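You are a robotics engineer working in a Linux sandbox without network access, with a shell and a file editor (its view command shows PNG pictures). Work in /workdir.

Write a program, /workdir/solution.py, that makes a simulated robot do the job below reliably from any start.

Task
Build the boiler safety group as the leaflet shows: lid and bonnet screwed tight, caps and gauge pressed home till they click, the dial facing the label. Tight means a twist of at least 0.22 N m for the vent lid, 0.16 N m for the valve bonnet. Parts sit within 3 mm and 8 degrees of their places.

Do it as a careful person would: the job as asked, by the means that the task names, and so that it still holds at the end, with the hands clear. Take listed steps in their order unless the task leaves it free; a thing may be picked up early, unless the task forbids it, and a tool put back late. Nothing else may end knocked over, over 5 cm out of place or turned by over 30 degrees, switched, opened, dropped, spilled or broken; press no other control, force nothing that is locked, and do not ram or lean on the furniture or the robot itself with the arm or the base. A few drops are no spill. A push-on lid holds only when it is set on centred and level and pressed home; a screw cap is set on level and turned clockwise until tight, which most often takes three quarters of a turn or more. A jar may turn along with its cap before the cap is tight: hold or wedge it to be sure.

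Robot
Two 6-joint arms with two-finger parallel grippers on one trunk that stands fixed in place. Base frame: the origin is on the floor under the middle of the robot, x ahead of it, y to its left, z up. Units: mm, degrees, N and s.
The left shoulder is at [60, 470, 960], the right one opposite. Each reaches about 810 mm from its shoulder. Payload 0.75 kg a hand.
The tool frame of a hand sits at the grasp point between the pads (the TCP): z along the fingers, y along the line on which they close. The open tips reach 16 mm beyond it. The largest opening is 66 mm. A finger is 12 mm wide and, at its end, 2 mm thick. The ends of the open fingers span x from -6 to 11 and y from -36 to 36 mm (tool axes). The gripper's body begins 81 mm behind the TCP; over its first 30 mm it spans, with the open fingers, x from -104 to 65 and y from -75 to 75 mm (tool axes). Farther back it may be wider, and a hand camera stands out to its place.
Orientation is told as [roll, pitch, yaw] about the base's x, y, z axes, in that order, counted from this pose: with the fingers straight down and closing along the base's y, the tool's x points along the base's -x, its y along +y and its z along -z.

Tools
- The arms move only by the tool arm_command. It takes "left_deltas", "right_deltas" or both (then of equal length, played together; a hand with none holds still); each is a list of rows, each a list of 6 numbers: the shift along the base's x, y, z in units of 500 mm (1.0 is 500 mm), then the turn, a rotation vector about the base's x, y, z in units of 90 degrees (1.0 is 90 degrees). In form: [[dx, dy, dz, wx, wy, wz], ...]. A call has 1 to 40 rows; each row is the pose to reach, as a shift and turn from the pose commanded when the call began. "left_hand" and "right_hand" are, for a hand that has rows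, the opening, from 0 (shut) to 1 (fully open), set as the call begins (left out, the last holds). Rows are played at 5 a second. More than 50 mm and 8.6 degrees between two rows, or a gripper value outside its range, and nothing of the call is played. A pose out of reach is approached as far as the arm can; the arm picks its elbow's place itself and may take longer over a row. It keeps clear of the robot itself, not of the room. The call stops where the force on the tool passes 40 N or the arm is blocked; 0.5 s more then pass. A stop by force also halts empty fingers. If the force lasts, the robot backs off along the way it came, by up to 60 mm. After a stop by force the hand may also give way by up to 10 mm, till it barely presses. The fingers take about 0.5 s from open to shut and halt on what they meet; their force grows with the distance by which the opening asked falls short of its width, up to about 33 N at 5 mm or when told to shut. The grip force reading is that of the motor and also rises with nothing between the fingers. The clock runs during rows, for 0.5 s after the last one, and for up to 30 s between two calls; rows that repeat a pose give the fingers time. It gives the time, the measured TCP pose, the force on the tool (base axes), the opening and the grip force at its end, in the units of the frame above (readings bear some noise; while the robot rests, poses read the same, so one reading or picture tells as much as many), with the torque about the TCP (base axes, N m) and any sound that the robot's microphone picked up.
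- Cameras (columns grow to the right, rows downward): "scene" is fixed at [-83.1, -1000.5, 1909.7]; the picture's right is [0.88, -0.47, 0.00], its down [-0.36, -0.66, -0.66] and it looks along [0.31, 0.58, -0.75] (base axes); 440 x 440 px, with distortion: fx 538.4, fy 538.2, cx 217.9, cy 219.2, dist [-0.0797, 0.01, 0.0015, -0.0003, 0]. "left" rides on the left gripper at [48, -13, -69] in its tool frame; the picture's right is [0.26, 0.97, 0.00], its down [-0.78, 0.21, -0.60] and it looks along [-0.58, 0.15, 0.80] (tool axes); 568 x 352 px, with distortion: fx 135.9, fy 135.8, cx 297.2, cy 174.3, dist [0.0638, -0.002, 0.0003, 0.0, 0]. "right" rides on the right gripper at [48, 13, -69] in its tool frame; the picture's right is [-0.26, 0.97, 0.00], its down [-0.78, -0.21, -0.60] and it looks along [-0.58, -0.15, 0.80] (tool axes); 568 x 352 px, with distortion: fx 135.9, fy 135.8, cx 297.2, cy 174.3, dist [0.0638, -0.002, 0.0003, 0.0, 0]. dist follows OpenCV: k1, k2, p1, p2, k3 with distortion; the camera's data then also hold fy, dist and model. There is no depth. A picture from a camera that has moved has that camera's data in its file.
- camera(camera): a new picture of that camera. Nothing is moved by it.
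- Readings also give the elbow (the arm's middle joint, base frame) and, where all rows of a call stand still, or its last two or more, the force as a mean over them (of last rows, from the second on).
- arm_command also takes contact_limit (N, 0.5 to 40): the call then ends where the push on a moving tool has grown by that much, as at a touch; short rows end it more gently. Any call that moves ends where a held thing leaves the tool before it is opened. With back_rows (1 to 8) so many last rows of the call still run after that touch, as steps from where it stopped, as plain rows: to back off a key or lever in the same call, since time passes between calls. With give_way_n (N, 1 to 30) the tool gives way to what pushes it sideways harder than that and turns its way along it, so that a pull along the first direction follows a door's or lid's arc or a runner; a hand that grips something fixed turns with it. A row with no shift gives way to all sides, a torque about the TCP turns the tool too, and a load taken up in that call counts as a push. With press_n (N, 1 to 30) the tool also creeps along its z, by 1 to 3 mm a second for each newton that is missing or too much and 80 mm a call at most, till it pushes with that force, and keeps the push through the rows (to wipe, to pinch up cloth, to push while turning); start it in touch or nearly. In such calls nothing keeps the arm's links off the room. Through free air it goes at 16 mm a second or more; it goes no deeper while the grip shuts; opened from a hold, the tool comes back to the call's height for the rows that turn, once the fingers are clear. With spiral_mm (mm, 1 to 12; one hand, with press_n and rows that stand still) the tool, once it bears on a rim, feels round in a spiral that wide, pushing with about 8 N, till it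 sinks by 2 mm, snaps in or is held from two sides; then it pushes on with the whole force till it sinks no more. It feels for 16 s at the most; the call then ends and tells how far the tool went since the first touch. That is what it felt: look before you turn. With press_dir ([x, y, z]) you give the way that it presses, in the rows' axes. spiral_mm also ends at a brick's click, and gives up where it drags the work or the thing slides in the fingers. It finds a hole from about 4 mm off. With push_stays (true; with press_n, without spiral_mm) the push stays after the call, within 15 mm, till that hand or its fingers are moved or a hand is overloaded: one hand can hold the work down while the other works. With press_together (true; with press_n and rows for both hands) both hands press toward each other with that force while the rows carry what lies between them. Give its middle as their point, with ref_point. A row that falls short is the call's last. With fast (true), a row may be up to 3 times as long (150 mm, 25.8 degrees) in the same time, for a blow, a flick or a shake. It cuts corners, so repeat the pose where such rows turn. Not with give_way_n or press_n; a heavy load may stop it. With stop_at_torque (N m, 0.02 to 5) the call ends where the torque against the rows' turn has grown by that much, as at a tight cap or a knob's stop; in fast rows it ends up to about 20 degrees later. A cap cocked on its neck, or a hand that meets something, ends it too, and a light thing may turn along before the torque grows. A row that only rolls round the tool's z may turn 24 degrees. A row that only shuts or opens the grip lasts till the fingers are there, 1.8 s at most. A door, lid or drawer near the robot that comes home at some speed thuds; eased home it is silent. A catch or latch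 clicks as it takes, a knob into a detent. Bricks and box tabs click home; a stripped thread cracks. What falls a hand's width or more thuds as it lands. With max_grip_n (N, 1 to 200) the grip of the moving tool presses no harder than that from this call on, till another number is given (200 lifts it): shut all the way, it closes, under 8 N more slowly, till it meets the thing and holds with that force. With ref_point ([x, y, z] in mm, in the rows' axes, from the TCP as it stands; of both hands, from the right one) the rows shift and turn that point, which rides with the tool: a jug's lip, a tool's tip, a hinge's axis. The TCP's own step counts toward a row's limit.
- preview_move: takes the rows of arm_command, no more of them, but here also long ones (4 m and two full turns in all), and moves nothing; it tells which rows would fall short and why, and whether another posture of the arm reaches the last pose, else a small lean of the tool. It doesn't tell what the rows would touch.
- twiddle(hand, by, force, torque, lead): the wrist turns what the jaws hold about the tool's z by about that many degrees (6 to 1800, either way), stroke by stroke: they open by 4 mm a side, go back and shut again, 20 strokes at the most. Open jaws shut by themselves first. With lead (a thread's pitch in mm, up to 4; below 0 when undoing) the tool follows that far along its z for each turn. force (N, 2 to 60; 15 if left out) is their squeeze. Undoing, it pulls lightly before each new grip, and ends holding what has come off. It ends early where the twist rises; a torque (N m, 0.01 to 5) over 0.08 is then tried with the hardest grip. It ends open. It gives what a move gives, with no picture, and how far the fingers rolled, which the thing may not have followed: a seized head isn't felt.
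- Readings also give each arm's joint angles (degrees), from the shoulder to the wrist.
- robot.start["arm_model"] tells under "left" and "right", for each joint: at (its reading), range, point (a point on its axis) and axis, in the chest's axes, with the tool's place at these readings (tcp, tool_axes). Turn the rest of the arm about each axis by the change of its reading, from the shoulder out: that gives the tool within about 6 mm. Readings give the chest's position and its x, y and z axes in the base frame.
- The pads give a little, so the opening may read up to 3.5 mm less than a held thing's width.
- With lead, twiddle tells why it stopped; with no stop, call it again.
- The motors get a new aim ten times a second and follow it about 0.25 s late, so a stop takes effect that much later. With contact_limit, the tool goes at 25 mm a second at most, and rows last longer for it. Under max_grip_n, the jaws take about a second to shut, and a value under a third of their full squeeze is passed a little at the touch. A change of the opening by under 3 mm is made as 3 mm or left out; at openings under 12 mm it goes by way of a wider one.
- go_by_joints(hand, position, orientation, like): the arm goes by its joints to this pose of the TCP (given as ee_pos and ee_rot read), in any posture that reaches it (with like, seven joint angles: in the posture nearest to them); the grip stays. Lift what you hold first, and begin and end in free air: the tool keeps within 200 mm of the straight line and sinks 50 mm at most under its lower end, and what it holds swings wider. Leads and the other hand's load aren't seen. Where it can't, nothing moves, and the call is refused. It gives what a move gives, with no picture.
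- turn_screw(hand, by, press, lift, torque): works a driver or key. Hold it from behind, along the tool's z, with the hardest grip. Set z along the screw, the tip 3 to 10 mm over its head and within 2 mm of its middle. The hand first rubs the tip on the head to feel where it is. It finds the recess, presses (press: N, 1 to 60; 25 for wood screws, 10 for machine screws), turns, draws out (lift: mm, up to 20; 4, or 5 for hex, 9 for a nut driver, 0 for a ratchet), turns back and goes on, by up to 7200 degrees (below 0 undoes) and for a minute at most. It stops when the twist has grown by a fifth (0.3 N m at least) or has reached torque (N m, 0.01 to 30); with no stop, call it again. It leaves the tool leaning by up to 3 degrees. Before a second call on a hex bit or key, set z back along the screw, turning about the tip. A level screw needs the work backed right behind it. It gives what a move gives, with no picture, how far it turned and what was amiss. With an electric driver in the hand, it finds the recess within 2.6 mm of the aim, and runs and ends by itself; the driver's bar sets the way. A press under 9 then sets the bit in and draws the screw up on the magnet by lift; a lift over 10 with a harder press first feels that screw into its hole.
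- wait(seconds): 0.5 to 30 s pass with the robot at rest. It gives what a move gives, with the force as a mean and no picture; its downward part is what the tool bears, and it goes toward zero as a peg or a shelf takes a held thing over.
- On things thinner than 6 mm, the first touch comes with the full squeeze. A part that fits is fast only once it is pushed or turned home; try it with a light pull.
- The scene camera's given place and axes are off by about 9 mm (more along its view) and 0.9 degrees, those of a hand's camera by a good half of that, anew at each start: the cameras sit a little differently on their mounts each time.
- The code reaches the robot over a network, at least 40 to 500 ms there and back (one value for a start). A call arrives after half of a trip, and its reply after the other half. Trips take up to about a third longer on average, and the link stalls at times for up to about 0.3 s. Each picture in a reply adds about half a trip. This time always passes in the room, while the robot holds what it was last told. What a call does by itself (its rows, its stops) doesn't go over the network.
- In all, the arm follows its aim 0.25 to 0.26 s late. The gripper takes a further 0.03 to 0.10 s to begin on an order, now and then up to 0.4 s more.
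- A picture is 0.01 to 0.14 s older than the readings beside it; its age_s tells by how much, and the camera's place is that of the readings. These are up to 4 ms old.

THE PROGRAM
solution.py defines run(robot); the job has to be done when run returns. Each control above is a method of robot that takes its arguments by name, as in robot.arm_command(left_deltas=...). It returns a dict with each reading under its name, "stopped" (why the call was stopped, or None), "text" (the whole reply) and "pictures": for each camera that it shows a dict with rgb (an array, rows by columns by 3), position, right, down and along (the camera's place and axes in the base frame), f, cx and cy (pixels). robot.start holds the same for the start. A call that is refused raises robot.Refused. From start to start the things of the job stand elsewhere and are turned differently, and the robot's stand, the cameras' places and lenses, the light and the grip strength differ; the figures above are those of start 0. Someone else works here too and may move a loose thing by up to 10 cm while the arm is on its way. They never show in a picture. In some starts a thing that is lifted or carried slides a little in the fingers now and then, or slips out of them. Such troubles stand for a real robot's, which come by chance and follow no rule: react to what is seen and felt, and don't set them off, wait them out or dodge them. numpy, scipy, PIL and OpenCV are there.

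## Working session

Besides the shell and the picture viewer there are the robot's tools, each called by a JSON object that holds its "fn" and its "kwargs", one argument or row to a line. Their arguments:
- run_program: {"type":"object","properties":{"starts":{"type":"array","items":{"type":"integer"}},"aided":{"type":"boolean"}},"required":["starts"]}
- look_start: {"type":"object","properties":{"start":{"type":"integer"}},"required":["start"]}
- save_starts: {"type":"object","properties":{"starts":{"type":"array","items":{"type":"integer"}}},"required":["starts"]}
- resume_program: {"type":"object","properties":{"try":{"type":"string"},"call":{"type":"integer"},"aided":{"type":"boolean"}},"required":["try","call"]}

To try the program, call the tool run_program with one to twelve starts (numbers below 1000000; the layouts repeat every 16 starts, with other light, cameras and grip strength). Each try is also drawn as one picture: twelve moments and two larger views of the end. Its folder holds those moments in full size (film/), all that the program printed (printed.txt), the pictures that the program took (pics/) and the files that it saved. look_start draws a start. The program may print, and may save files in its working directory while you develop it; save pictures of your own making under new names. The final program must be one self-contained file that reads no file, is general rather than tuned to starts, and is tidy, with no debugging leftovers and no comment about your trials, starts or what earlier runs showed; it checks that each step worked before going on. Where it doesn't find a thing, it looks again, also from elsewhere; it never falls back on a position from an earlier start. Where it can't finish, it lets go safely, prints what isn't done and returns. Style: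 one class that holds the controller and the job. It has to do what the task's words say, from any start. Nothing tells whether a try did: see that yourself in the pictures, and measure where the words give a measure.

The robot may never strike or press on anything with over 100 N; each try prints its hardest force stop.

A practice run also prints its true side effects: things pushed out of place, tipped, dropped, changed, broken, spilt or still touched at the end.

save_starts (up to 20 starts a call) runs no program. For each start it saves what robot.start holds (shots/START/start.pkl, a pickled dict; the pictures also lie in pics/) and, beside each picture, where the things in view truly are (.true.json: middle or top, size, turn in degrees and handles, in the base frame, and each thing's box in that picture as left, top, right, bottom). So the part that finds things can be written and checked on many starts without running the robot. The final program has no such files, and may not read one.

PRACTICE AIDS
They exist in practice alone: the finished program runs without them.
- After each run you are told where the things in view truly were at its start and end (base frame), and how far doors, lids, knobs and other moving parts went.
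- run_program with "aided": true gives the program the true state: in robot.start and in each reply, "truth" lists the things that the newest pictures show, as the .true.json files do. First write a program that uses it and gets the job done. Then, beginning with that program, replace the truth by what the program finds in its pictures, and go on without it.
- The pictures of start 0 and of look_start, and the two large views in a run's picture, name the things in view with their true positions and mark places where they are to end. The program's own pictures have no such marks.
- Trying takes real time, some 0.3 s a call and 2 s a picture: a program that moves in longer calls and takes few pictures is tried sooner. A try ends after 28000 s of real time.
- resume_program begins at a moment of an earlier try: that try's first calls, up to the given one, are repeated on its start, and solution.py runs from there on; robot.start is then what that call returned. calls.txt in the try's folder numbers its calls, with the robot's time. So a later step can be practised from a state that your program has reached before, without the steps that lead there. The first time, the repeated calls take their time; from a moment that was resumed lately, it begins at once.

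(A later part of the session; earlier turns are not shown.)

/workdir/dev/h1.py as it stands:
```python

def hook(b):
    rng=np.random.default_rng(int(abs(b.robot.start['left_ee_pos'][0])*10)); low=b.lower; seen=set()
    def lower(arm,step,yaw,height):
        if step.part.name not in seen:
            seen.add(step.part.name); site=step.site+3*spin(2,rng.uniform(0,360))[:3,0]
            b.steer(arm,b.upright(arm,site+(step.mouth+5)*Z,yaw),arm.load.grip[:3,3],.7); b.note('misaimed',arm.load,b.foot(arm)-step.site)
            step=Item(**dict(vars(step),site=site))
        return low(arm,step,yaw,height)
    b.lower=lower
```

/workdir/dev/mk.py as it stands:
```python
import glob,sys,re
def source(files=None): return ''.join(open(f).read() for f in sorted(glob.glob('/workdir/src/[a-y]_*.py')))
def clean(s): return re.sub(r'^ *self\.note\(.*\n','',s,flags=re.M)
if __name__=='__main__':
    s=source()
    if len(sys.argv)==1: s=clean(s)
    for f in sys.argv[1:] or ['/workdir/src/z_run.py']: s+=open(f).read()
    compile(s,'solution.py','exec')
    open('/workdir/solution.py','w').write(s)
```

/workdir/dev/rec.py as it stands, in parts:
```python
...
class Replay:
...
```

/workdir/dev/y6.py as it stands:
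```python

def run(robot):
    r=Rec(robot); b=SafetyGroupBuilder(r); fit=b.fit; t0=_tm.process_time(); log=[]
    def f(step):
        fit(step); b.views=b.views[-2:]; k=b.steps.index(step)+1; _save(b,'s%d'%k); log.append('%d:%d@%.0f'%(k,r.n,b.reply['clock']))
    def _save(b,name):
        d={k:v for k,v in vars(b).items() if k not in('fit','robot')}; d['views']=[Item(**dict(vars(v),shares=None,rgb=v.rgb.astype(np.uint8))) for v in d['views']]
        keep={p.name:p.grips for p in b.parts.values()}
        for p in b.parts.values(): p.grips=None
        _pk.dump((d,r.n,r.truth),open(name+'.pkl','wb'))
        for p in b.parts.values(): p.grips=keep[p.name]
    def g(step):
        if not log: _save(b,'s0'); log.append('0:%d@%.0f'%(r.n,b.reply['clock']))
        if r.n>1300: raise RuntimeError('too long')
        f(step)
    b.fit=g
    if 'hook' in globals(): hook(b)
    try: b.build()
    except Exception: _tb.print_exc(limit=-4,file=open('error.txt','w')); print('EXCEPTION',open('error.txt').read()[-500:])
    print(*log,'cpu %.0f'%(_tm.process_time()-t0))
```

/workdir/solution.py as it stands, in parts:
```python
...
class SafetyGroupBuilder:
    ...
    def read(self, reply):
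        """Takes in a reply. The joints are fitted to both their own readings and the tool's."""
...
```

{"fn": "run_program", "kwargs": {
  "starts": [163,166,169,170,173,175,187,183],
  "aided": true
}}

```text
start 163: the program ran to its end; ended at 70 s after 40 calls; force stops 0; side effects: none; picture: runs/038_start163/film.png
truly, at the start (base frame, mm): float middle [498.0, 466.0, 744.0], turned -93.0 degrees; fibre washer middle [383.0, 360.0, 741.0], turned -90.0 degrees; valve spindle middle [344.0, -176.0, 762.0], turned -107.0 degrees; spring middle [348.0, -13.0, 749.0], turned -90.0 degrees; spring collar middle [313.0, -115.0, 736.0], turned 55.0 degrees; vent lid middle [578.0, 158.0, 748.0], turned 161.0 degrees; vent cap middle [494.0, 268.0, 739.0], turned 46.0 degrees; valve bonnet middle [558.0, 54.0, 750.0], turned 93.0 degrees; valve cap middle [444.0, -173.0, 741.0], turned -72.0 degrees; pressure gauge middle [565.0, 411.0, 744.0], turned 113.0 degrees; safety group stand middle [423.0, 70.0, 782.0], turned -90.0 degrees; safety group kit board middle [453.0, 70.0, 735.0], turned -90.0 degrees; leaflet middle [730.0, 132.0, 853.0], turned -89.0 degrees
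truly, at the end (base frame, mm): float middle [498.0, 466.0, 744.0], turned -93.0 degrees; fibre washer middle [383.0, 360.0, 741.0], turned -90.0 degrees; valve spindle middle [344.0, -176.0, 762.0], turned -107.0 degrees; spring middle [348.0, -13.0, 749.0], turned -90.0 degrees; spring collar middle [313.0, -115.0, 736.0], turned 55.0 degrees; vent lid middle [578.0, 158.0, 748.0], turned 161.0 degrees; vent cap middle [494.0, 268.0, 739.0], turned 46.0 degrees; valve cap middle [444.0, -173.0, 741.0], turned -72.0 degrees; pressure gauge middle [565.0, 411.0, 744.0], turned 113.0 degrees; blue thermometer middle [548.0, 574.0, 743.0], turned -90.0 degrees; air vent middle [610.0, 574.0, 762.0], turned -90.0 degrees; red thermometer middle [548.0, 646.0, 743.0], turned -90.0 degrees; square parts block middle [579.0, 610.0, 733.0], turned -90.0 degrees; air vent middle [610.0, 646.0, 762.0], turned -90.0 degrees; blue valve cap middle [533.0, 715.0, 735.0], turned -90.0 degrees
EXCEPTION 
  File "solution.py", line 1766, in <lambda>
    if not self.attempt(lambda: self.fit(step), 7):
                                ~~~~~~~~^^^^^^
  File "solution.py", line 1879, in g
    if not log: _save(b,'s0'); log.append('0:%d@%.0f'%(r.n,b.reply['clock']))
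                ~~~~~^^^^^^^^
  File "solution.py", line 1876, in _save
    _pk.dump((d,r.n,r.truth),open(name+'.pkl','wb'))
    ~~~~~~~~^^^^^^^^^^^^^^^^^^^^^^^^^^^^^^^^^^^^^^^^
AttributeError: Can't get local object 'hook.<locals>.lower'

cpu 37

start 166: the program ran to its end; ended at 70 s after 40 calls; force stops 0; side effects: none; picture: runs/038_start166/film.png
truly, at the start (base frame, mm): float middle [376.0, 27.0, 744.0], turned -47.0 degrees; fibre washer middle [483.0, 210.0, 741.0], turned -90.0 degrees; valve spindle middle [516.0, -351.0, 762.0], turned 10.0 degrees; spring middle [423.0, -246.0, 749.0], turned 51.0 degrees; spring collar middle [406.0, -150.0, 736.0], turned -78.0 degrees; vent lid middle [635.0, 269.0, 748.0], turned 62.0 degrees; vent cap middle [443.0, 117.0, 739.0], turned -164.0 degrees; valve bonnet middle [687.0, -105.0, 750.0], turned -9.0 degrees; valve cap middle [460.0, -350.0, 741.0], turned 89.0 degrees; pressure gauge middle [678.0, 190.0, 744.0], turned -154.0 degrees; safety group stand middle [523.0, -80.0, 782.0], turned -90.0 degrees; safety group kit board middle [553.0, -80.0, 735.0], turned -90.0 degrees
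truly, at the end (base frame, mm): float middle [376.0, 27.0, 744.0], turned -47.0 degrees; fibre washer middle [483.0, 210.0, 741.0], turned -90.0 degrees; valve spindle middle [516.0, -351.0, 762.0], turned 10.0 degrees; spring middle [423.0, -246.0, 749.0], turned 51.0 degrees; spring collar middle [406.0, -150.0, 736.0], turned -78.0 degrees; vent lid middle [635.0, 269.0, 748.0], turned 62.0 degrees; vent cap middle [443.0, 117.0, 739.0], turned -164.0 degrees; valve bonnet middle [687.0, -105.0, 750.0], turned -9.0 degrees; valve cap middle [460.0, -350.0, 741.0], turned 89.0 degrees; pressure gauge middle [678.0, 190.0, 744.0], turned -154.0 degrees; blue thermometer middle [648.0, 424.0, 743.0], turned -90.0 degrees; red thermometer middle [648.0, 496.0, 743.0], turned -90.0 degrees; blue valve cap middle [633.0, 565.0, 735.0], turned -90.0 degrees; square parts block middle [679.0, 460.0, 733.0], turned -90.0 degrees
EXCEPTION 
  File "solution.py", line 1766, in <lambda>
    if not self.attempt(lambda: self.fit(step), 7):
                                ~~~~~~~~^^^^^^
  File "solution.py", line 1879, in g
    if not log: _save(b,'s0'); log.append('0:%d@%.0f'%(r.n,b.reply['clock']))
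                ~~~~~^^^^^^^^
  File "solution.py", line 1876, in _save
    _pk.dump((d,r.n,r.truth),open(name+'.pkl','wb'))
    ~~~~~~~~^^^^^^^^^^^^^^^^^^^^^^^^^^^^^^^^^^^^^^^^
AttributeError: Can't get local object 'hook.<locals>.lower'

cpu 34

start 169: the program ran to its end; ended at 63 s after 40 calls; force stops 0; side effects: none; picture: runs/038_start169/film.png
truly, at the start (base frame, mm): float middle [483.0, 223.0, 756.0], turned 17.0 degrees; fibre washer middle [383.0, 360.0, 741.0], turned -90.0 degrees; valve spindle middle [420.0, -116.0, 762.0], turned 45.0 degrees; spring middle [343.0, -254.0, 749.0], turned 1.0 degrees; spring collar middle [360.0, -161.0, 736.0], turned -87.0 degrees; vent lid middle [548.0, 431.0, 748.0], turned 59.0 degrees; vent cap middle [333.0, 181.0, 739.0], turned -108.0 degrees; valve bonnet middle [535.0, -125.0, 750.0], turned -172.0 degrees; valve cap middle [430.0, -266.0, 741.0], turned 38.0 degrees; pressure gauge middle [623.0, 309.0, 738.0], turned -2.0 degrees; safety group stand middle [423.0, 70.0, 782.0], turned -90.0 degrees; safety group kit board middle [453.0, 70.0, 735.0], turned -90.0 degrees
truly, at the end (base frame, mm): float middle [483.0, 223.0, 756.0], turned 17.0 degrees; fibre washer middle [383.0, 360.0, 741.0], turned -90.0 degrees; valve spindle middle [420.0, -116.0, 762.0], turned 45.0 degrees; spring middle [343.0, -254.0, 749.0], turned 1.0 degrees; spring collar middle [360.0, -161.0, 736.0], turned -87.0 degrees; vent lid middle [548.0, 431.0, 748.0], turned 59.0 degrees; vent cap middle [333.0, 181.0, 739.0], turned -108.0 degrees; valve bonnet middle [535.0, -125.0, 750.0], turned -172.0 degrees; valve cap middle [430.0, -266.0, 741.0], turned 38.0 degrees; pressure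 gauge middle [623.0, 309.0, 738.0], turned -2.0 degrees; blue thermometer middle [548.0, 574.0, 743.0], turned -90.0 degrees; air vent middle [610.0, 574.0, 762.0], turned -90.0 degrees; red thermometer middle [548.0, 646.0, 743.0], turned -90.0 degrees; square parts block middle [579.0, 610.0, 733.0], turned -90.0 degrees; air vent middle [610.0, 646.0, 762.0], turned -90.0 degrees
EXCEPTION 
  File "solution.py", line 1766, in <lambda>
    if not self.attempt(lambda: self.fit(step), 7):
                                ~~~~~~~~^^^^^^
  File "solution.py", line 1879, in g
    if not log: _save(b,'s0'); log.append('0:%d@%.0f'%(r.n,b.reply['clock']))
                ~~~~~^^^^^^^^
  File "solution.py", line 1876, in _save
    _pk.dump((d,r.n,r.truth),open(name+'.pkl','wb'))
    ~~~~~~~~^^^^^^^^^^^^^^^^^^^^^^^^^^^^^^^^^^^^^^^^
AttributeError: Can't get local object 'hook.<locals>.lower'

cpu 35

start 170: the program ran to its end; ended at 76 s after 40 calls; force stops 0; side effects: none; picture: runs/038_start170/film.png
truly, at the start (base frame, mm): float middle [548.0, 402.0, 756.0], turned 89.0 degrees; fibre washer middle [483.0, 410.0, 741.0], turned -90.0 degrees; valve spindle middle [437.0, 126.0, 762.0], turned 69.0 degrees; spring middle [539.0, -139.0, 749.0], turned 121.0 degrees; spring collar middle [543.0, -275.0, 725.0], turned -88.0 degrees; vent lid middle [664.0, 245.0, 748.0], turned -169.0 degrees; vent cap middle [404.0, 398.0, 739.0], turned 65.0 degrees; valve bonnet middle [692.0, 102.0, 749.0], turned 179.0 degrees; valve cap middle [527.0, -49.0, 741.0], turned 99.0 degrees; pressure gauge middle [690.0, 180.0, 744.0], turned 68.0 degrees; safety group stand middle [523.0, 120.0, 782.0], turned -90.0 degrees; safety group kit board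 middle [553.0, 120.0, 735.0], turned -90.0 degrees
truly, at the end (base frame, mm): float middle [548.0, 402.0, 756.0], turned 89.0 degrees; fibre washer middle [483.0, 410.0, 741.0], turned -90.0 degrees; valve spindle middle [437.0, 126.0, 762.0], turned 69.0 degrees; spring middle [539.0, -139.0, 749.0], turned 121.0 degrees; spring collar middle [543.0, -275.0, 725.0], turned -88.0 degrees; vent lid middle [664.0, 245.0, 748.0], turned -169.0 degrees; vent cap middle [404.0, 398.0, 739.0], turned 65.0 degrees; valve bonnet middle [692.0, 102.0, 749.0], turned 179.0 degrees; valve cap middle [527.0, -49.0, 741.0], turned 99.0 degrees; pressure gauge middle [690.0, 180.0, 744.0], turned 68.0 degrees; safety group stand middle [523.0, 120.0, 782.0], turned -90.0 degrees
EXCEPTION 
  File "solution.py", line 1766, in <lambda>
    if not self.attempt(lambda: self.fit(step), 7):
                                ~~~~~~~~^^^^^^
  File "solution.py", line 1879, in g
    if not log: _save(b,'s0'); log.append('0:%d@%.0f'%(r.n,b.reply['clock']))
                ~~~~~^^^^^^^^
  File "solution.py", line 1876, in _save
    _pk.dump((d,r.n,r.truth),open(name+'.pkl','wb'))
    ~~~~~~~~^^^^^^^^^^^^^^^^^^^^^^^^^^^^^^^^^^^^^^^^
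AttributeError: Can't get local object 'hook.<locals>.lower'

cpu 34

start 173: the program ran to its end; ended at 74 s after 40 calls; force stops 0; side effects: none; picture: runs/038_start173/film.png
truly, at the start (base frame, mm): float middle [361.0, 120.0, 736.0], turned -89.0 degrees; fibre washer middle [483.0, 360.0, 741.0], turned -90.0 degrees; valve spindle middle [428.0, -220.0, 762.0], turned 153.0 degrees; spring middle [442.0, -289.0, 749.0], turned -1.0 degrees; spring collar middle [410.0, 9.0, 736.0], turned -140.0 degrees; vent lid middle [670.0, 114.0, 748.0], turned -29.0 degrees; vent cap middle [498.0, 225.0, 739.0], turned 101.0 degrees; valve bonnet middle [671.0, -198.0, 750.0], turned 110.0 degrees; valve cap middle [419.0, -121.0, 741.0], turned -64.0 degrees; pressure gauge middle [610.0, 16.0, 747.0], turned 93.0 degrees; safety group stand middle [523.0, 70.0, 782.0], turned -90.0 degrees; safety group kit board middle [553.0, 70.0, 735.0], turned -90.0 degrees
truly, at the end (base frame, mm): float middle [361.0, 120.0, 736.0], turned -89.0 degrees; fibre washer middle [483.0, 360.0, 741.0], turned -90.0 degrees; valve spindle middle [428.0, -220.0, 762.0], turned 153.0 degrees; spring middle [442.0, -289.0, 749.0], turned -1.0 degrees; spring collar middle [410.0, 9.0, 736.0], turned -140.0 degrees; vent lid middle [670.0, 114.0, 748.0], turned -29.0 degrees; vent cap middle [498.0, 225.0, 739.0], turned 101.0 degrees; valve bonnet middle [671.0, -198.0, 750.0], turned 110.0 degrees; valve cap middle [419.0, -121.0, 741.0], turned -64.0 degrees; pressure gauge middle [610.0, 16.0, 747.0], turned 93.0 degrees; blue thermometer middle [648.0, 574.0, 743.0], turned -90.0 degrees
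EXCEPTION 
  File "solution.py", line 1766, in <lambda>
    if not self.attempt(lambda: self.fit(step), 7):
                                ~~~~~~~~^^^^^^
  File "solution.py", line 1879, in g
    if not log: _save(b,'s0'); log.append('0:%d@%.0f'%(r.n,b.reply['clock']))
                ~~~~~^^^^^^^^
  File "solution.py", line 1876, in _save
    _pk.dump((d,r.n,r.truth),open(name+'.pkl','wb'))
    ~~~~~~~~^^^^^^^^^^^^^^^^^^^^^^^^^^^^^^^^^^^^^^^^
AttributeError: Can't get local object 'hook.<locals>.lower'

cpu 30

start 175: the program ran to its end; ended at 72 s after 42 calls; force stops 0; side effects: none; picture: runs/038_start175/film.png
truly, at the start (base frame, mm): float middle [416.0, 173.0, 756.0], turned 89.0 degrees; fibre washer middle [483.0, 260.0, 741.0], turned -90.0 degrees; valve spindle middle [346.0, -97.0, 722.0], turned -37.0 degrees; spring middle [569.0, -381.0, 749.0], turned -31.0 degrees; spring collar middle [522.0, -208.0, 736.0], turned -59.0 degrees; vent lid middle [653.0, 231.0, 748.0], turned -147.0 degrees; vent cap middle [535.0, 245.0, 739.0], turned 140.0 degrees; valve bonnet middle [654.0, -190.0, 750.0], turned 152.0 degrees; valve cap middle [531.0, -279.0, 741.0], turned -14.0 degrees; pressure gauge middle [669.0, 132.0, 744.0], turned -28.0 degrees; safety group stand middle [523.0, -30.0, 782.0], turned -90.0 degrees; safety group kit board middle [553.0, -30.0, 735.0], turned -90.0 degrees
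truly, at the end (base frame, mm): float middle [416.0, 173.0, 756.0], turned 89.0 degrees; fibre washer middle [483.0, 260.0, 741.0], turned -90.0 degrees; valve spindle middle [346.0, -97.0, 722.0], turned -37.0 degrees; spring middle [569.0, -381.0, 749.0], turned -31.0 degrees; spring collar middle [522.0, -208.0, 736.0], turned -59.0 degrees; vent lid middle [653.0, 231.0, 748.0], turned -147.0 degrees; vent cap middle [535.0, 245.0, 739.0], turned 140.0 degrees; valve bonnet middle [654.0, -190.0, 750.0], turned 152.0 degrees; pressure gauge middle [669.0, 132.0, 744.0], turned -28.0 degrees; blue thermometer middle [648.0, 474.0, 743.0], turned -90.0 degrees; red thermometer middle [648.0, 546.0, 743.0], turned -90.0 degrees
EXCEPTION 
  File "solution.py", line 1766, in <lambda>
    if not self.attempt(lambda: self.fit(step), 7):
                                ~~~~~~~~^^^^^^
  File "solution.py", line 1879, in g
    if not log: _save(b,'s0'); log.append('0:%d@%.0f'%(r.n,b.reply['clock']))
                ~~~~~^^^^^^^^
  File "solution.py", line 1876, in _save
    _pk.dump((d,r.n,r.truth),open(name+'.pkl','wb'))
    ~~~~~~~~^^^^^^^^^^^^^^^^^^^^^^^^^^^^^^^^^^^^^^^^
AttributeError: Can't get local object 'hook.<locals>.lower'

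cpu 32

start 187: the program ran to its end; ended at 64 s after 40 calls; force stops 0; side effects: none; picture: runs/038_start187/film.png
truly, at the start (base frame, mm): float middle [473.0, 259.0, 756.0], turned 105.0 degrees; fibre washer middle [533.0, 310.0, 741.0], turned -90.0 degrees; valve spindle middle [458.0, -281.0, 762.0], turned 94.0 degrees; spring middle [644.0, -341.0, 749.0], turned 52.0 degrees; spring collar middle [488.0, -79.0, 736.0], turned 59.0 degrees; vent lid middle [691.0, 344.0, 748.0], turned -55.0 degrees; vent cap middle [619.0, 303.0, 739.0], turned 126.0 degrees; valve bonnet middle [705.0, -204.0, 750.0], turned -11.0 degrees; valve cap middle [434.0, -153.0, 729.0], turned -60.0 degrees; pressure gauge middle [719.0, 210.0, 768.0], turned 59.0 degrees; safety group stand middle [573.0, 20.0, 782.0], turned -90.0 degrees
truly, at the end (base frame, mm): float middle [473.0, 259.0, 756.0], turned 105.0 degrees; fibre washer middle [533.0, 310.0, 741.0], turned -90.0 degrees; spring middle [644.0, -341.0, 749.0], turned 52.0 degrees; spring collar middle [488.0, -79.0, 736.0], turned 59.0 degrees; vent lid middle [691.0, 344.0, 748.0], turned -55.0 degrees; vent cap middle [619.0, 303.0, 739.0], turned 126.0 degrees; valve bonnet middle [705.0, -204.0, 750.0], turned -11.0 degrees; valve cap middle [434.0, -153.0, 729.0], turned -60.0 degrees; pressure gauge middle [719.0, 210.0, 768.0], turned 59.0 degrees
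EXCEPTION 
  File "solution.py", line 1766, in <lambda>
    if not self.attempt(lambda: self.fit(step), 7):
                                ~~~~~~~~^^^^^^
  File "solution.py", line 1879, in g
    if not log: _save(b,'s0'); log.append('0:%d@%.0f'%(r.n,b.reply['clock']))
                ~~~~~^^^^^^^^
  File "solution.py", line 1876, in _save
    _pk.dump((d,r.n,r.truth),open(name+'.pkl','wb'))
    ~~~~~~~~^^^^^^^^^^^^^^^^^^^^^^^^^^^^^^^^^^^^^^^^
AttributeError: Can't get local object 'hook.<locals>.lower'

cpu 37

start 183: the program ran to its end; ended at 68 s after 40 calls; force stops 0; side effects: none; picture: runs/038_start183/film.png
truly, at the start (base frame, mm): float middle [602.0, 237.0, 756.0], turned 55.0 degrees; fibre washer middle [483.0, 260.0, 741.0], turned -90.0 degrees; valve spindle middle [556.0, -252.0, 762.0], turned 146.0 degrees; spring middle [414.0, 87.0, 749.0], turned 8.0 degrees; spring collar middle [465.0, -219.0, 736.0], turned -156.0 degrees; vent lid middle [637.0, 58.0, 748.0], turned 99.0 degrees; vent cap middle [567.0, 337.0, 739.0], turned -160.0 degrees; valve bonnet middle [669.0, -168.0, 750.0], turned -85.0 degrees; valve cap middle [420.0, -109.0, 741.0], turned -37.0 degrees; pressure gauge middle [631.0, -82.0, 744.0], turned -95.0 degrees; safety group stand middle [523.0, -30.0, 782.0], turned -90.0 degrees; safety group kit board middle [553.0, -30.0, 735.0], turned -90.0 degrees
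truly, at the end (base frame, mm): float middle [602.0, 237.0, 756.0], turned 55.0 degrees; fibre washer middle [483.0, 260.0, 741.0], turned -90.0 degrees; valve spindle middle [556.0, -252.0, 762.0], turned 146.0 degrees; spring middle [414.0, 87.0, 749.0], turned 8.0 degrees; spring collar middle [465.0, -219.0, 736.0], turned -156.0 degrees; vent lid middle [637.0, 58.0, 748.0], turned 99.0 degrees; vent cap middle [567.0, 337.0, 739.0], turned -160.0 degrees; valve bonnet middle [669.0, -168.0, 750.0], turned -85.0 degrees; valve cap middle [420.0, -109.0, 741.0], turned -37.0 degrees; pressure gauge middle [631.0, -82.0, 744.0], turned -95.0 degrees; blue thermometer middle [648.0, 474.0, 743.0], turned -90.0 degrees; red thermometer middle [648.0, 546.0, 743.0], turned -90.0 degrees
EXCEPTION 
  File "solution.py", line 1766, in <lambda>
    if not self.attempt(lambda: self.fit(step), 7):
                                ~~~~~~~~^^^^^^
  File "solution.py", line 1879, in g
    if not log: _save(b,'s0'); log.append('0:%d@%.0f'%(r.n,b.reply['clock']))
                ~~~~~^^^^^^^^
  File "solution.py", line 1876, in _save
    _pk.dump((d,r.n,r.truth),open(name+'.pkl','wb'))
    ~~~~~~~~^^^^^^^^^^^^^^^^^^^^^^^^^^^^^^^^^^^^^^^^
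AttributeError: Can't get local object 'hook.<locals>.lower'

cpu 32
```

```bash
cd /workdir/dev; sed -i "s/if k not in('fit','robot')}/if k!='robot' and not callable(v)}/; s/print('EXCEPTION',open('error.txt').read()\[-500:\])/print('EXCEPTION',open('error.txt').read()[-200:])/" y6.py; python mk.py rec.py dbg.py h1.py y6.py; mkdir -p /tmp/dry && cd /tmp/dry && cat > dry.py <<'E'
import sys
exec(open('/workdir/solution.py').read())
R=Replay('/workdir/runs/038_start163/log.pkl'); Rec=lambda r:r
run(R); print(open('error.txt').read()[-300:])
E
python dry.py 2>&1 | tail -8; rm -rf /workdir/runs/038_*
```

```text
0:40@70 cpu 60
Traceback (most recent call last):
  File "<string>", line 963, in travel
  File "<string>", line 927, in follow
  File "<string>", line 902, in send
  File "<string>", line 1800, in call
StopIteration: replay ends at 41: wants arm_command
```

{"fn": "run_program", "kwargs": {
  "starts": [163,166,169,170,173,175,187,183],
  "aided": true
}}

```text
start 163: the program ran to its end; ended at 339 s after 156 calls; force stops 0; side effects: none; picture: runs/039_start163/film.png
truly, at the start (base frame, mm): float middle [498.0, 466.0, 744.0], turned -93.0 degrees; fibre washer middle [383.0, 360.0, 741.0], turned -90.0 degrees; valve spindle middle [344.0, -176.0, 762.0], turned -107.0 degrees; spring middle [348.0, -13.0, 749.0], turned -90.0 degrees; spring collar middle [313.0, -115.0, 736.0], turned 55.0 degrees; vent lid middle [578.0, 158.0, 748.0], turned 161.0 degrees; vent cap middle [494.0, 268.0, 739.0], turned 46.0 degrees; valve bonnet middle [558.0, 54.0, 750.0], turned 93.0 degrees; valve cap middle [444.0, -173.0, 741.0], turned -72.0 degrees; pressure gauge middle [565.0, 411.0, 744.0], turned 113.0 degrees; safety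 group stand middle [423.0, 70.0, 782.0], turned -90.0 degrees; safety group kit board middle [453.0, 70.0, 735.0], turned -90.0 degrees; leaflet middle [730.0, 132.0, 853.0], turned -89.0 degrees
truly, at the end (base frame, mm): float middle [423.0, 145.0, 816.0], turned 117.0 degrees; fibre washer middle [424.0, 259.0, 733.0], turned -45.0 degrees; valve spindle middle [344.0, -176.0, 762.0], turned -107.0 degrees; spring middle [348.0, -13.0, 749.0], turned -90.0 degrees; spring collar middle [313.0, -115.0, 736.0], turned 55.0 degrees; vent lid middle [578.0, 158.0, 748.0], turned 161.0 degrees; vent cap middle [494.0, 268.0, 739.0], turned 46.0 degrees; valve bonnet middle [555.0, 54.0, 750.0], turned 162.0 degrees; valve cap middle [444.0, -173.0, 741.0], turned -72.0 degrees; pressure gauge middle [565.0, 411.0, 744.0], turned 113.0 degrees; blue thermometer middle [548.0, 574.0, 743.0], turned -90.0 degrees; air vent middle [610.0, 574.0, 762.0], turned -90.0 degrees; red thermometer middle [548.0, 646.0, 743.0], turned -90.0 degrees; square parts block middle [579.0, 610.0, 733.0], turned -90.0 degrees; air vent middle [610.0, 646.0, 762.0], turned -90.0 degrees; blue valve cap middle [533.0, 715.0, 735.0], turned -90.0 degrees
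Trouble: the fibre washer has slid in the fingers.
Trouble: neither hand can get at the fibre washer.
Trouble: neither hand can get at the fibre washer.
Trouble: neither hand can get at the fibre washer.
Trouble: neither hand can get at the fibre washer.
Trouble: neither hand can get at the fibre washer.
Trouble: neither hand can get at the fibre washer.
Not fitted: fibre washer, vent lid, vent cap, valve spindle, spring, spring collar, valve bonnet, valve cap, pressure gauge.
0:40@71 1:72@153 cpu 65

start 166: the program ran to its end; ended at 1522 s after 689 calls; force stops 0; side effects: none; picture: runs/039_start166/film.png
truly, at the start (base frame, mm): float middle [376.0, 27.0, 744.0], turned -47.0 degrees; fibre washer middle [483.0, 210.0, 741.0], turned -90.0 degrees; valve spindle middle [516.0, -351.0, 762.0], turned 10.0 degrees; spring middle [423.0, -246.0, 749.0], turned 51.0 degrees; spring collar middle [406.0, -150.0, 736.0], turned -78.0 degrees; vent lid middle [635.0, 269.0, 748.0], turned 62.0 degrees; vent cap middle [443.0, 117.0, 739.0], turned -164.0 degrees; valve bonnet middle [687.0, -105.0, 750.0], turned -9.0 degrees; valve cap middle [460.0, -350.0, 741.0], turned 89.0 degrees; pressure gauge middle [678.0, 190.0, 744.0], turned -154.0 degrees; safety group stand middle [523.0, -80.0, 782.0], turned -90.0 degrees; safety group kit board middle [553.0, -80.0, 735.0], turned -90.0 degrees
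truly, at the end (base frame, mm): fibre washer middle [524.0, -4.0, 821.0], turned -22.0 degrees; vent lid middle [523.0, -4.0, 839.0], turned 60.0 degrees; vent cap middle [523.0, -4.0, 853.0], turned -113.0 degrees; valve bonnet middle [525.0, -154.0, 836.0], turned -93.0 degrees; valve cap middle [525.0, -154.0, 862.0], turned -107.0 degrees; pressure gauge middle [524.0, -79.0, 828.0], turned -88.0 degrees; blue thermometer middle [648.0, 424.0, 743.0], turned -90.0 degrees; red thermometer middle [648.0, 496.0, 743.0], turned -90.0 degrees; blue valve cap middle [633.0, 565.0, 735.0], turned -90.0 degrees; square parts block middle [679.0, 460.0, 733.0], turned -90.0 degrees; air vent middle [710.0, 424.0, 762.0], turned -90.0 degrees
Trouble: the valve bonnet slipped out of the fingers.
Trouble: the valve bonnet slipped out of the fingers.
Trouble: the valve bonnet has slid in the fingers.
The safety group is built.
0:40@70 1:81@189 2:113@245 3:220@500 4:254@572 5:294@657 6:337@745 7:397@882 8:571@1300 9:617@1389 10:683@1508 cpu 129

start 169: the program ran to its end; ended at 1259 s after 615 calls; force stops 0; side effects: none; picture: runs/039_start169/film.png
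truly, at the start (base frame, mm): float middle [483.0, 223.0, 756.0], turned 17.0 degrees; fibre washer middle [383.0, 360.0, 741.0], turned -90.0 degrees; valve spindle middle [420.0, -116.0, 762.0], turned 45.0 degrees; spring middle [343.0, -254.0, 749.0], turned 1.0 degrees; spring collar middle [360.0, -161.0, 736.0], turned -87.0 degrees; vent lid middle [548.0, 431.0, 748.0], turned 59.0 degrees; vent cap middle [333.0, 181.0, 739.0], turned -108.0 degrees; valve bonnet middle [535.0, -125.0, 750.0], turned -172.0 degrees; valve cap middle [430.0, -266.0, 741.0], turned 38.0 degrees; pressure gauge middle [623.0, 309.0, 738.0], turned -2.0 degrees; safety group stand middle [423.0, 70.0, 782.0], turned -90.0 degrees; safety group kit board middle [453.0, 70.0, 735.0], turned -90.0 degrees
truly, at the end (base frame, mm): vent lid middle [423.0, 145.0, 839.0], turned 176.0 degrees; vent cap middle [423.0, 145.0, 853.0], turned 33.0 degrees; valve bonnet middle [425.0, -5.0, 836.0], turned -93.0 degrees; valve cap middle [425.0, -5.0, 862.0], turned -102.0 degrees; pressure gauge middle [425.0, 70.0, 828.0], turned -87.0 degrees; blue thermometer middle [548.0, 574.0, 743.0], turned -90.0 degrees; air vent middle [610.0, 574.0, 762.0], turned -90.0 degrees; red thermometer middle [548.0, 646.0, 743.0], turned -90.0 degrees; square parts block middle [579.0, 610.0, 733.0], turned -90.0 degrees; air vent middle [610.0, 646.0, 762.0], turned -90.0 degrees
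Trouble: the fibre washer does not sit right.
Trouble: the pressure gauge is no longer where it was.
The safety group is built.
0:40@64 1:80@159 2:151@274 3:233@498 4:265@548 5:297@604 6:333@664 7:374@742 8:471@972 9:502@1021 10:609@1245 cpu 149

start 170: the program ran to its end; ended at 1383 s after 618 calls; force stops 0; side effects: none; picture: runs/039_start170/film.png
truly, at the start (base frame, mm): float middle [548.0, 402.0, 756.0], turned 89.0 degrees; fibre washer middle [483.0, 410.0, 741.0], turned -90.0 degrees; valve spindle middle [437.0, 126.0, 762.0], turned 69.0 degrees; spring middle [539.0, -139.0, 749.0], turned 121.0 degrees; spring collar middle [543.0, -275.0, 725.0], turned -88.0 degrees; vent lid middle [664.0, 245.0, 748.0], turned -169.0 degrees; vent cap middle [404.0, 398.0, 739.0], turned 65.0 degrees; valve bonnet middle [692.0, 102.0, 749.0], turned 179.0 degrees; valve cap middle [527.0, -49.0, 741.0], turned 99.0 degrees; pressure gauge middle [690.0, 180.0, 744.0], turned 68.0 degrees; safety group stand middle [523.0, 120.0, 782.0], turned -90.0 degrees; safety group kit board middle [553.0, 120.0, 735.0], turned -90.0 degrees
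truly, at the end (base frame, mm): vent lid middle [523.0, 195.0, 839.0], turned -126.0 degrees; vent cap middle [523.0, 195.0, 853.0], turned -125.0 degrees; valve bonnet middle [522.0, 45.0, 836.0], turned 129.0 degrees; valve cap middle [522.0, 45.0, 862.0], turned 69.0 degrees; pressure gauge middle [523.0, 120.0, 828.0], turned -88.0 degrees; safety group stand middle [522.0, 120.0, 782.0], turned -90.0 degrees
Trouble: the fibre washer does not sit right.
The safety group is built.
0:40@76 1:84@191 2:159@332 3:247@569 4:283@644 5:320@726 6:355@789 7:391@853 8:490@1115 9:530@1186 10:612@1368 cpu 121

start 173: the program ran to its end; ended at 327 s after 167 calls; force stops 0; side effects: none; picture: runs/039_start173/film.png
truly, at the start (base frame, mm): float middle [361.0, 120.0, 736.0], turned -89.0 degrees; fibre washer middle [483.0, 360.0, 741.0], turned -90.0 degrees; valve spindle middle [428.0, -220.0, 762.0], turned 153.0 degrees; spring middle [442.0, -289.0, 749.0], turned -1.0 degrees; spring collar middle [410.0, 9.0, 736.0], turned -140.0 degrees; vent lid middle [670.0, 114.0, 748.0], turned -29.0 degrees; vent cap middle [498.0, 225.0, 739.0], turned 101.0 degrees; valve bonnet middle [671.0, -198.0, 750.0], turned 110.0 degrees; valve cap middle [419.0, -121.0, 741.0], turned -64.0 degrees; pressure gauge middle [610.0, 16.0, 747.0], turned 93.0 degrees; safety group stand middle [523.0, 70.0, 782.0], turned -90.0 degrees; safety group kit board middle [553.0, 70.0, 735.0], turned -90.0 degrees
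truly, at the end (base frame, mm): float middle [361.0, 120.0, 736.0], turned -89.0 degrees; fibre washer middle [483.0, 360.0, 741.0], turned -90.0 degrees; valve spindle middle [428.0, -220.0, 762.0], turned 153.0 degrees; spring middle [442.0, -289.0, 749.0], turned -1.0 degrees; spring collar middle [410.0, 9.0, 736.0], turned -140.0 degrees; vent lid middle [670.0, 114.0, 748.0], turned -29.0 degrees; vent cap middle [498.0, 225.0, 739.0], turned 101.0 degrees; valve bonnet middle [671.0, -198.0, 750.0], turned 110.0 degrees; valve cap middle [419.0, -121.0, 741.0], turned -64.0 degrees; pressure gauge middle [610.0, 16.0, 747.0], turned 93.0 degrees; blue thermometer middle [648.0, 574.0, 743.0], turned -90.0 degrees
Trouble: the fingers missed the float.
Trouble: the fingers missed the float.
Trouble: the fingers missed the float.
Trouble: the fingers missed the float.
Trouble: the fingers missed the float.
Trouble: the fingers missed the float.
Trouble: the fingers missed the float.
Not fitted: float, fibre washer, vent lid, vent cap, valve spindle, spring, spring collar, valve bonnet, valve cap, pressure gauge.
0:40@75 cpu 55

start 175: the program ran to its end; ended at 828 s after 400 calls; force stops 0; side effects: none; picture: runs/039_start175/film.png
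truly, at the start (base frame, mm): float middle [416.0, 173.0, 756.0], turned 89.0 degrees; fibre washer middle [483.0, 260.0, 741.0], turned -90.0 degrees; valve spindle middle [346.0, -97.0, 722.0], turned -37.0 degrees; spring middle [569.0, -381.0, 749.0], turned -31.0 degrees; spring collar middle [522.0, -208.0, 736.0], turned -59.0 degrees; vent lid middle [653.0, 231.0, 748.0], turned -147.0 degrees; vent cap middle [535.0, 245.0, 739.0], turned 140.0 degrees; valve bonnet middle [654.0, -190.0, 750.0], turned 152.0 degrees; valve cap middle [531.0, -279.0, 741.0], turned -14.0 degrees; pressure gauge middle [669.0, 132.0, 744.0], turned -28.0 degrees; safety group stand middle [523.0, -30.0, 782.0], turned -90.0 degrees; safety group kit board middle [553.0, -30.0, 735.0], turned -90.0 degrees
truly, at the end (base frame, mm): fibre washer middle [523.0, 44.0, 821.0], turned -143.0 degrees; valve spindle middle [346.0, -97.0, 722.0], turned -37.0 degrees; spring collar middle [522.0, -208.0, 736.0], turned -59.0 degrees; vent lid middle [523.0, 45.0, 839.0], turned -157.0 degrees; vent cap middle [523.0, 45.0, 853.0], turned 68.0 degrees; valve bonnet middle [645.0, -207.0, 750.0], turned -123.0 degrees; valve cap middle [531.0, -279.0, 741.0], turned -14.0 degrees; pressure gauge middle [669.0, 131.0, 744.0], turned -28.0 degrees; blue thermometer middle [648.0, 474.0, 743.0], turned -90.0 degrees; red thermometer middle [648.0, 546.0, 743.0], turned -90.0 degrees
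Trouble: the fibre washer does not sit right.
Trouble: the fingers missed the fibre washer.
Trouble: the fingers missed the valve spindle.
Trouble: the fingers missed the valve spindle.
Trouble: the fingers missed the valve spindle.
Trouble: the fingers missed the valve spindle.
Trouble: the fingers missed the valve spindle.
Trouble: the valve spindle is no longer where it was.
Trouble: the fingers missed the valve spindle.
Not fitted: valve spindle, spring, spring collar, valve bonnet, valve cap, pressure gauge.
0:40@70 1:85@206 2:152@333 3:243@555 4:281@620 cpu 90

start 187: the program ran to its end; ended at 1436 s after 730 calls; force stops 0; side effects: none; picture: runs/039_start187/film.png
truly, at the start (base frame, mm): float middle [473.0, 259.0, 756.0], turned 105.0 degrees; fibre washer middle [533.0, 310.0, 741.0], turned -90.0 degrees; valve spindle middle [458.0, -281.0, 762.0], turned 94.0 degrees; spring middle [644.0, -341.0, 749.0], turned 52.0 degrees; spring collar middle [488.0, -79.0, 736.0], turned 59.0 degrees; vent lid middle [691.0, 344.0, 748.0], turned -55.0 degrees; vent cap middle [619.0, 303.0, 739.0], turned 126.0 degrees; valve bonnet middle [705.0, -204.0, 750.0], turned -11.0 degrees; valve cap middle [434.0, -153.0, 729.0], turned -60.0 degrees; pressure gauge middle [719.0, 210.0, 768.0], turned 59.0 degrees; safety group stand middle [573.0, 20.0, 782.0], turned -90.0 degrees
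truly, at the end (base frame, mm): fibre washer middle [573.0, 91.0, 821.0], turned 117.0 degrees; vent lid middle [573.0, 90.0, 839.0], turned -93.0 degrees; vent cap middle [573.0, 90.0, 853.0], turned 127.0 degrees; valve bonnet middle [570.0, -60.0, 836.0], turned -131.0 degrees; valve cap middle [570.0, -60.0, 862.0], turned -12.0 degrees; pressure gauge middle [571.0, 15.0, 828.0], turned -86.0 degrees
Trouble: the fibre washer does not sit right.
Trouble: the pressure gauge is no longer where it was.
Trouble: the pressure gauge is no longer where it was.
Trouble: the pressure gauge is no longer where it was.
Trouble: the pressure gauge is no longer where it was.
The safety group is built.
0:40@64 1:80@171 2:158@297 3:262@536 4:297@587 5:336@667 6:391@759 7:434@850 8:579@1154 9:613@1205 10:724@1423 cpu 153

start 183: the program ran to its end; ended at 1400 s after 654 calls; force stops 0; side effects: none; picture: runs/039_start183/film.png
truly, at the start (base frame, mm): float middle [602.0, 237.0, 756.0], turned 55.0 degrees; fibre washer middle [483.0, 260.0, 741.0], turned -90.0 degrees; valve spindle middle [556.0, -252.0, 762.0], turned 146.0 degrees; spring middle [414.0, 87.0, 749.0], turned 8.0 degrees; spring collar middle [465.0, -219.0, 736.0], turned -156.0 degrees; vent lid middle [637.0, 58.0, 748.0], turned 99.0 degrees; vent cap middle [567.0, 337.0, 739.0], turned -160.0 degrees; valve bonnet middle [669.0, -168.0, 750.0], turned -85.0 degrees; valve cap middle [420.0, -109.0, 741.0], turned -37.0 degrees; pressure gauge middle [631.0, -82.0, 744.0], turned -95.0 degrees; safety group stand middle [523.0, -30.0, 782.0], turned -90.0 degrees; safety group kit board middle [553.0, -30.0, 735.0], turned -90.0 degrees
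truly, at the end (base frame, mm): fibre washer middle [523.0, 46.0, 821.0], turned -21.0 degrees; vent lid middle [523.0, 45.0, 839.0], turned 69.0 degrees; vent cap middle [523.0, 45.0, 853.0], turned -79.0 degrees; valve bonnet middle [524.0, -105.0, 836.0], turned -88.0 degrees; valve cap middle [524.0, -105.0, 862.0], turned 74.0 degrees; pressure gauge middle [523.0, -30.0, 828.0], turned -92.0 degrees; blue thermometer middle [648.0, 474.0, 743.0], turned -90.0 degrees; red thermometer middle [648.0, 546.0, 743.0], turned -90.0 degrees; blue valve cap middle [633.0, 615.0, 735.0], turned -90.0 degrees
Trouble: the vent lid slipped out of the fingers.
The safety group is built.
0:40@69 1:86@179 2:129@271 3:240@526 4:277@587 5:310@645 6:359@739 7:392@797 8:495@1061 9:530@1126 10:648@1386 cpu 128
```

```bash
cd /workdir/dev; c(){ sed 's/np.True_/T/g; s/True/T/g; s/False/F/g; s/stopped in row . (\w* hand)//; s/; the commanded pose.*//' | cut -c1-${1:-175}; }; grep washer ../runs/039_start163/notes.txt | head -14 | c 230; echo; head -7 ../runs/039_start173/notes.txt | c; echo; grep spindle ../runs/039_start175/notes.txt | head -12 | c; echo;  grep washer ../runs/039_start169/notes.txt | head -22 | c 230
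```

```text
77 166 find washer (0.76 0.76 0.73)  |T [-40.0 290.0 9.0] err [0.2 0.4 0.3] foot 8.0 tilt 0/1
79 173 take washer left w 50 cost 11 lean 6 T score 0.76 [-0.5 0.2 0.2]  |T [-40.0 290.0 9.0] err [-0.3 0.6 0.5] foot 8.0 tilt 0/0
82 180 shut washer [-0.3 0.5 0.5] [-0.8 -0.7 -1.3] 48.6  |T [-40.0 289.0 10.0] err [-0.3 1.6 -0.5] foot 8.0 tilt 0/0
87 191 load washer ([0.1 0.1 0.5 -0.1] 0.84 186) ([0.1 0.1 0.5 -0.1] 0.84 186)  |T [1.0 72.0 125.0] err [-0.0 0.6 0.6] foot 123.0 tilt 1/0
90 194 load washer ([0.3 -0.0 -0.0 -0.1] 0.82 190) ([0.3 -0.0 -0.0 -0.1] 0.82 190)  |T [0.0 74.0 111.0] err [0.4 0.8 0.7] foot 110.0 tilt 1/0
94 200 aimed washer [-1.2 0.2 103.6] 92  |T [-1.0 75.0 105.0] err [-0.2 0.2 0.1] foot 103.0 tilt 1/0
96 202 misaimed washer [1.0 2.8 104.6]  |T [1.0 77.0 106.0] err [-0.0 0.8 0.1] foot 104.0 tilt 1/0
97 204 lower washer 93.5 [0.2 -2.1 96.9] [1.0 -2.0 2.0]  |T [1.0 75.0 99.0] err [-0.1 0.8 -0.6] foot 89.0 tilt 15/0
98 206 lower washer 92 [-0.7 -2.1 95.6] [-2.0 0.0 4.0]  |T [0.0 75.0 97.0] err [0.1 0.8 0.1] foot 87.0 tilt 15/0
99 220 spiral washer [-0.1 -2.6 88.7] [-1.0 1.0 1.0]  |T [0.0 75.0 96.0] err [0.6 0.3 -5.8] foot 86.0 tilt 16/1 : it sank and bears again, or is held from two sides
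103 223 load washer ([1.0 -0.3 -2.9 5.1] 0.36 179) ([0.3 -0.0 -6.5 16.3] 0.84 159)  |T [0.0 74.0 118.0] err [-0.3 0.5 0.6] foot 108.0 tilt 16/16
103 223 TROUBLE  the fibre washer has slid in the fingers 
109 237 load washer ([0.5 0.0 0.2 -0.5] 0.93 116) ([0.5 0.0 0.2 -0.5] 0.93 116)  |T [0.0 188.0 38.0] err [-0.1 0.1 -0.4] foot 28.0 tilt 16/16
117 252 find washer (0.77 0.83)  |T [1.0 189.0 1.0] err [0.3 -0.1 -0.0] foot 0.0 tilt 0/1

44 106 find float (0.76 0.77 0.76 0.77 0.43)  |T [-162.0 50.0 4.0] err [-0.7 0.9 0.5] foot -15.0 tilt 90/89
46 112 take float left w 11.6 cost 15 lean 54 T score 0.60 [0.1 0.3 0.5]  |T [-162.0 50.0 4.0] err [-0.6 1.3 0.8] foot -15.0 tilt 90/90
54 123 shut float [0.9 -0.3 24.4] [0.0 0.5 0.1] 0  |T [-162.0 50.0 4.0] err [-0.6 1.3 0.8] foot -15.0 tilt 90/90
55 124 TROUBLE  the fingers missed the float 
62 138 find float (0.73)  |T [-162.0 50.0 4.0] err [-0.6 1.1 0.5] foot -15.0 tilt 90/90
64 143 take float left w 11.6 cost 15 lean 55 T score 0.63 [0.2 0.1 0.3]  |T [-162.0 50.0 4.0] err [-0.5 1.4 0.7] foot -15.0 tilt 90/90
72 154 shut float [-1.2 -1.7 22.3] [0.4 -0.6 0.2] 0  |T [-162.0 50.0 4.0] err [-0.5 1.4 0.7] foot -15.0 tilt 90/90

286 631 find spindle (0.45 0.45 0.44 0.45 0.22)  |T [-177.0 -67.0 -10.0] err [-1.1 -0.6 7.9] foot -29.0 tilt 106/97
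288 639 take spindle right w 6 cost 12 lean 57 T score 0.32 [0.8 0.8 0.2]  |T [-177.0 -67.0 -10.0] err [-0.4 0.1 8.1] foot -29.0 tilt 106/97
296 649 shut spindle [-2.1 -1.8 52.5] [-0.0 0.5 0.2] 0  |T [-177.0 -67.0 -10.0] err [-0.4 0.1 8.1] foot -29.0 tilt 106/97
297 650 TROUBLE  the fingers missed the valve spindle 
304 662 find spindle (0.41 0.42 0.44 0.41 0.19)  |T [-177.0 -67.0 -10.0] err [1.0 -0.2 2.0] foot -29.0 tilt 106/109
306 668 take spindle right w 6 cost 15 lean 59 T score 0.35 [-0.4 -0.0 -0.0]  |T [-177.0 -67.0 -10.0] err [0.7 -0.3 1.9] foot -29.0 tilt 106/109
314 678 shut spindle [-1.5 -1.0 69.4] [-0.1 -0.2 -1.0] 0  |T [-177.0 -67.0 -10.0] err [0.7 -0.3 1.9] foot -29.0 tilt 106/109
315 679 TROUBLE  the fingers missed the valve spindle 
322 691 find spindle (0.44 0.44 0.44 0.44 0.21)  |T [-177.0 -67.0 -10.0] err [-0.3 -0.6 8.0] foot -29.0 tilt 106/97
324 699 take spindle right w 6 cost 12 lean 57 T score 0.40 [-1.4 0.3 0.1]  |T [-177.0 -67.0 -10.0] err [-1.6 -0.1 8.1] foot -29.0 tilt 106/97
332 708 shut spindle [-0.4 -3.2 52.8] [-0.2 0.0 0.0] 0  |T [-177.0 -67.0 -10.0] err [-1.6 -0.1 8.1] foot -29.0 tilt 106/97
333 710 TROUBLE  the fingers missed the valve spindle 

85 170 find washer (0.75 0.75 0.71)  |T [-40.0 290.0 9.0] err [0.1 0.5 0.3] foot 8.0 tilt 0/0
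87 177 take washer left w 50 cost 11 lean 5 T score 0.75 [-0.5 -0.0 0.1]  |T [-40.0 290.0 9.0] err [-0.4 0.5 0.4] foot 8.0 tilt 0/0
93 187 shut washer [-1.2 2.0 -0.2] [1.0 -0.5 0.3] 48.2  |T [-40.0 292.0 10.0] err [-0.4 -1.5 -0.6] foot 8.0 tilt 0/0
98 197 load washer ([3.0 -0.1 0.1 -0.1] 0.79 187) ([3.2 -0.1 0.0 -0.2] 0.79 188)  |T [-2.0 74.0 126.0] err [0.8 -0.3 -0.1] foot 124.0 tilt 0/0
101 200 load washer ([0.5 -0.1 -0.1 -0.3] 0.8 188) ([0.5 -0.1 -0.1 -0.3] 0.81 187)  |T [-1.0 75.0 110.0] err [-0.1 -0.3 0.1] foot 108.0 tilt 0/0
105 205 aimed washer [-0.8 0.4 104.8] 92  |T [-2.0 74.0 106.0] err [1.2 1.2 0.3] foot 105.0 tilt 0/0
109 209 misaimed washer [2.1 1.5 106.8]  |T [2.0 76.0 108.0] err [0.2 0.2 0.3] foot 107.0 tilt 0/0
110 211 lower washer 93.5 [2.1 -2.2 97.4] [1.0 -0.0 7.0]  |T [3.0 75.0 101.0] err [0.9 -0.1 -2.1] foot 97.0 tilt 5/1
111 213 lower washer 92 [1.6 -1.7 94.1] [-0.0 -1.0 5.0]  |T [3.0 75.0 100.0] err [0.4 0.4 -4.4] foot 93.0 tilt 10/0
115 216 seat washer (90.4 0.21 171) (94.1 0.23 162) (96.3 0.63 173) (96.4 0.67 176) [1.2 0.1 8.4 -0.9 19.5 -0.0]  |T [2.0 75.0 98.0] err [-0.2 -0.1 -0.2] foot 86.0 tilt 20/20
115 216 TROUBLE  the fibre washer does not sit right 
123 231 seat washer (87.7 0.18 134) (94.4 0.14 182) (95.6 0.18 191) (96.8 0.53 202) [1.3 0.0 8.8 -2.1 17.9 0.0]  |T [2.0 75.0 98.0] err [-0.6 0.5 0.2] foot 86.0 tilt 20/18
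127 238 find washer (0.52)  |T [2.0 75.0 98.0] err [-0.7 0.6 -0.7] foot 86.0 tilt 20/20
129 244 take washer left w 50 cost 15 lean 20 T score 0.64 [-0.3 0.0 -0.3]  |T [2.0 75.0 98.0] err [-1.1 0.6 -1.0] foot 86.0 tilt 20/20
134 253 shut washer [0.2 -0.3 0.5] [-1.1 0.1 -1.5] 47.9  |T [1.0 76.0 98.0] err [-0.1 -0.4 -1.0] foot 86.0 tilt 20/20
139 261 load washer ([1.6 -0.0 -1.0 0.9] 0.75 165) ([1.7 -0.0 -1.1 1.0] 0.75 165)  |T [-1.0 75.0 126.0] err [-1.3 -0.2 0.8] foot 125.0 tilt 0/1
142 264 load washer ([-0.0 0.0 -0.0 -0.4] 0.74 174) ([-0.1 0.0 -0.0 -0.4] 0.74 174)  |T [-2.0 75.0 108.0] err [-0.6 0.7 0.6] foot 106.0 tilt 1/1
145 268 aimed washer [-0.2 0.3 104.3] 92  |T [-2.0 76.0 106.0] err [1.4 -0.2 -0.2] foot 104.0 tilt 1/1
146 269 lower washer 93.5 [1.4 -0.5 96.4] [1.0 -2.0 2.0]  |T [-1.0 75.0 98.0] err [2.0 -0.1 -0.1] foot 94.0 tilt 5/0
147 271 lower washer 92 [1.7 -0.1 94.3] [4.0 -2.0 2.0]  |T [0.0 76.0 96.0] err [1.4 -0.7 -0.2] foot 92.0 tilt 5/0
151 274 seat washer (87.2 0.64 149) (87.3 0.64 148) (87.4 0.65 150) (87.9 0.59 161) [-0.3 0.2 -0.6 -2.8 -0.4 -0.0]  |T [0.0 75.0 89.0] err [-0.7 0.6 -0.1] foot 88.0 tilt 0/3
```

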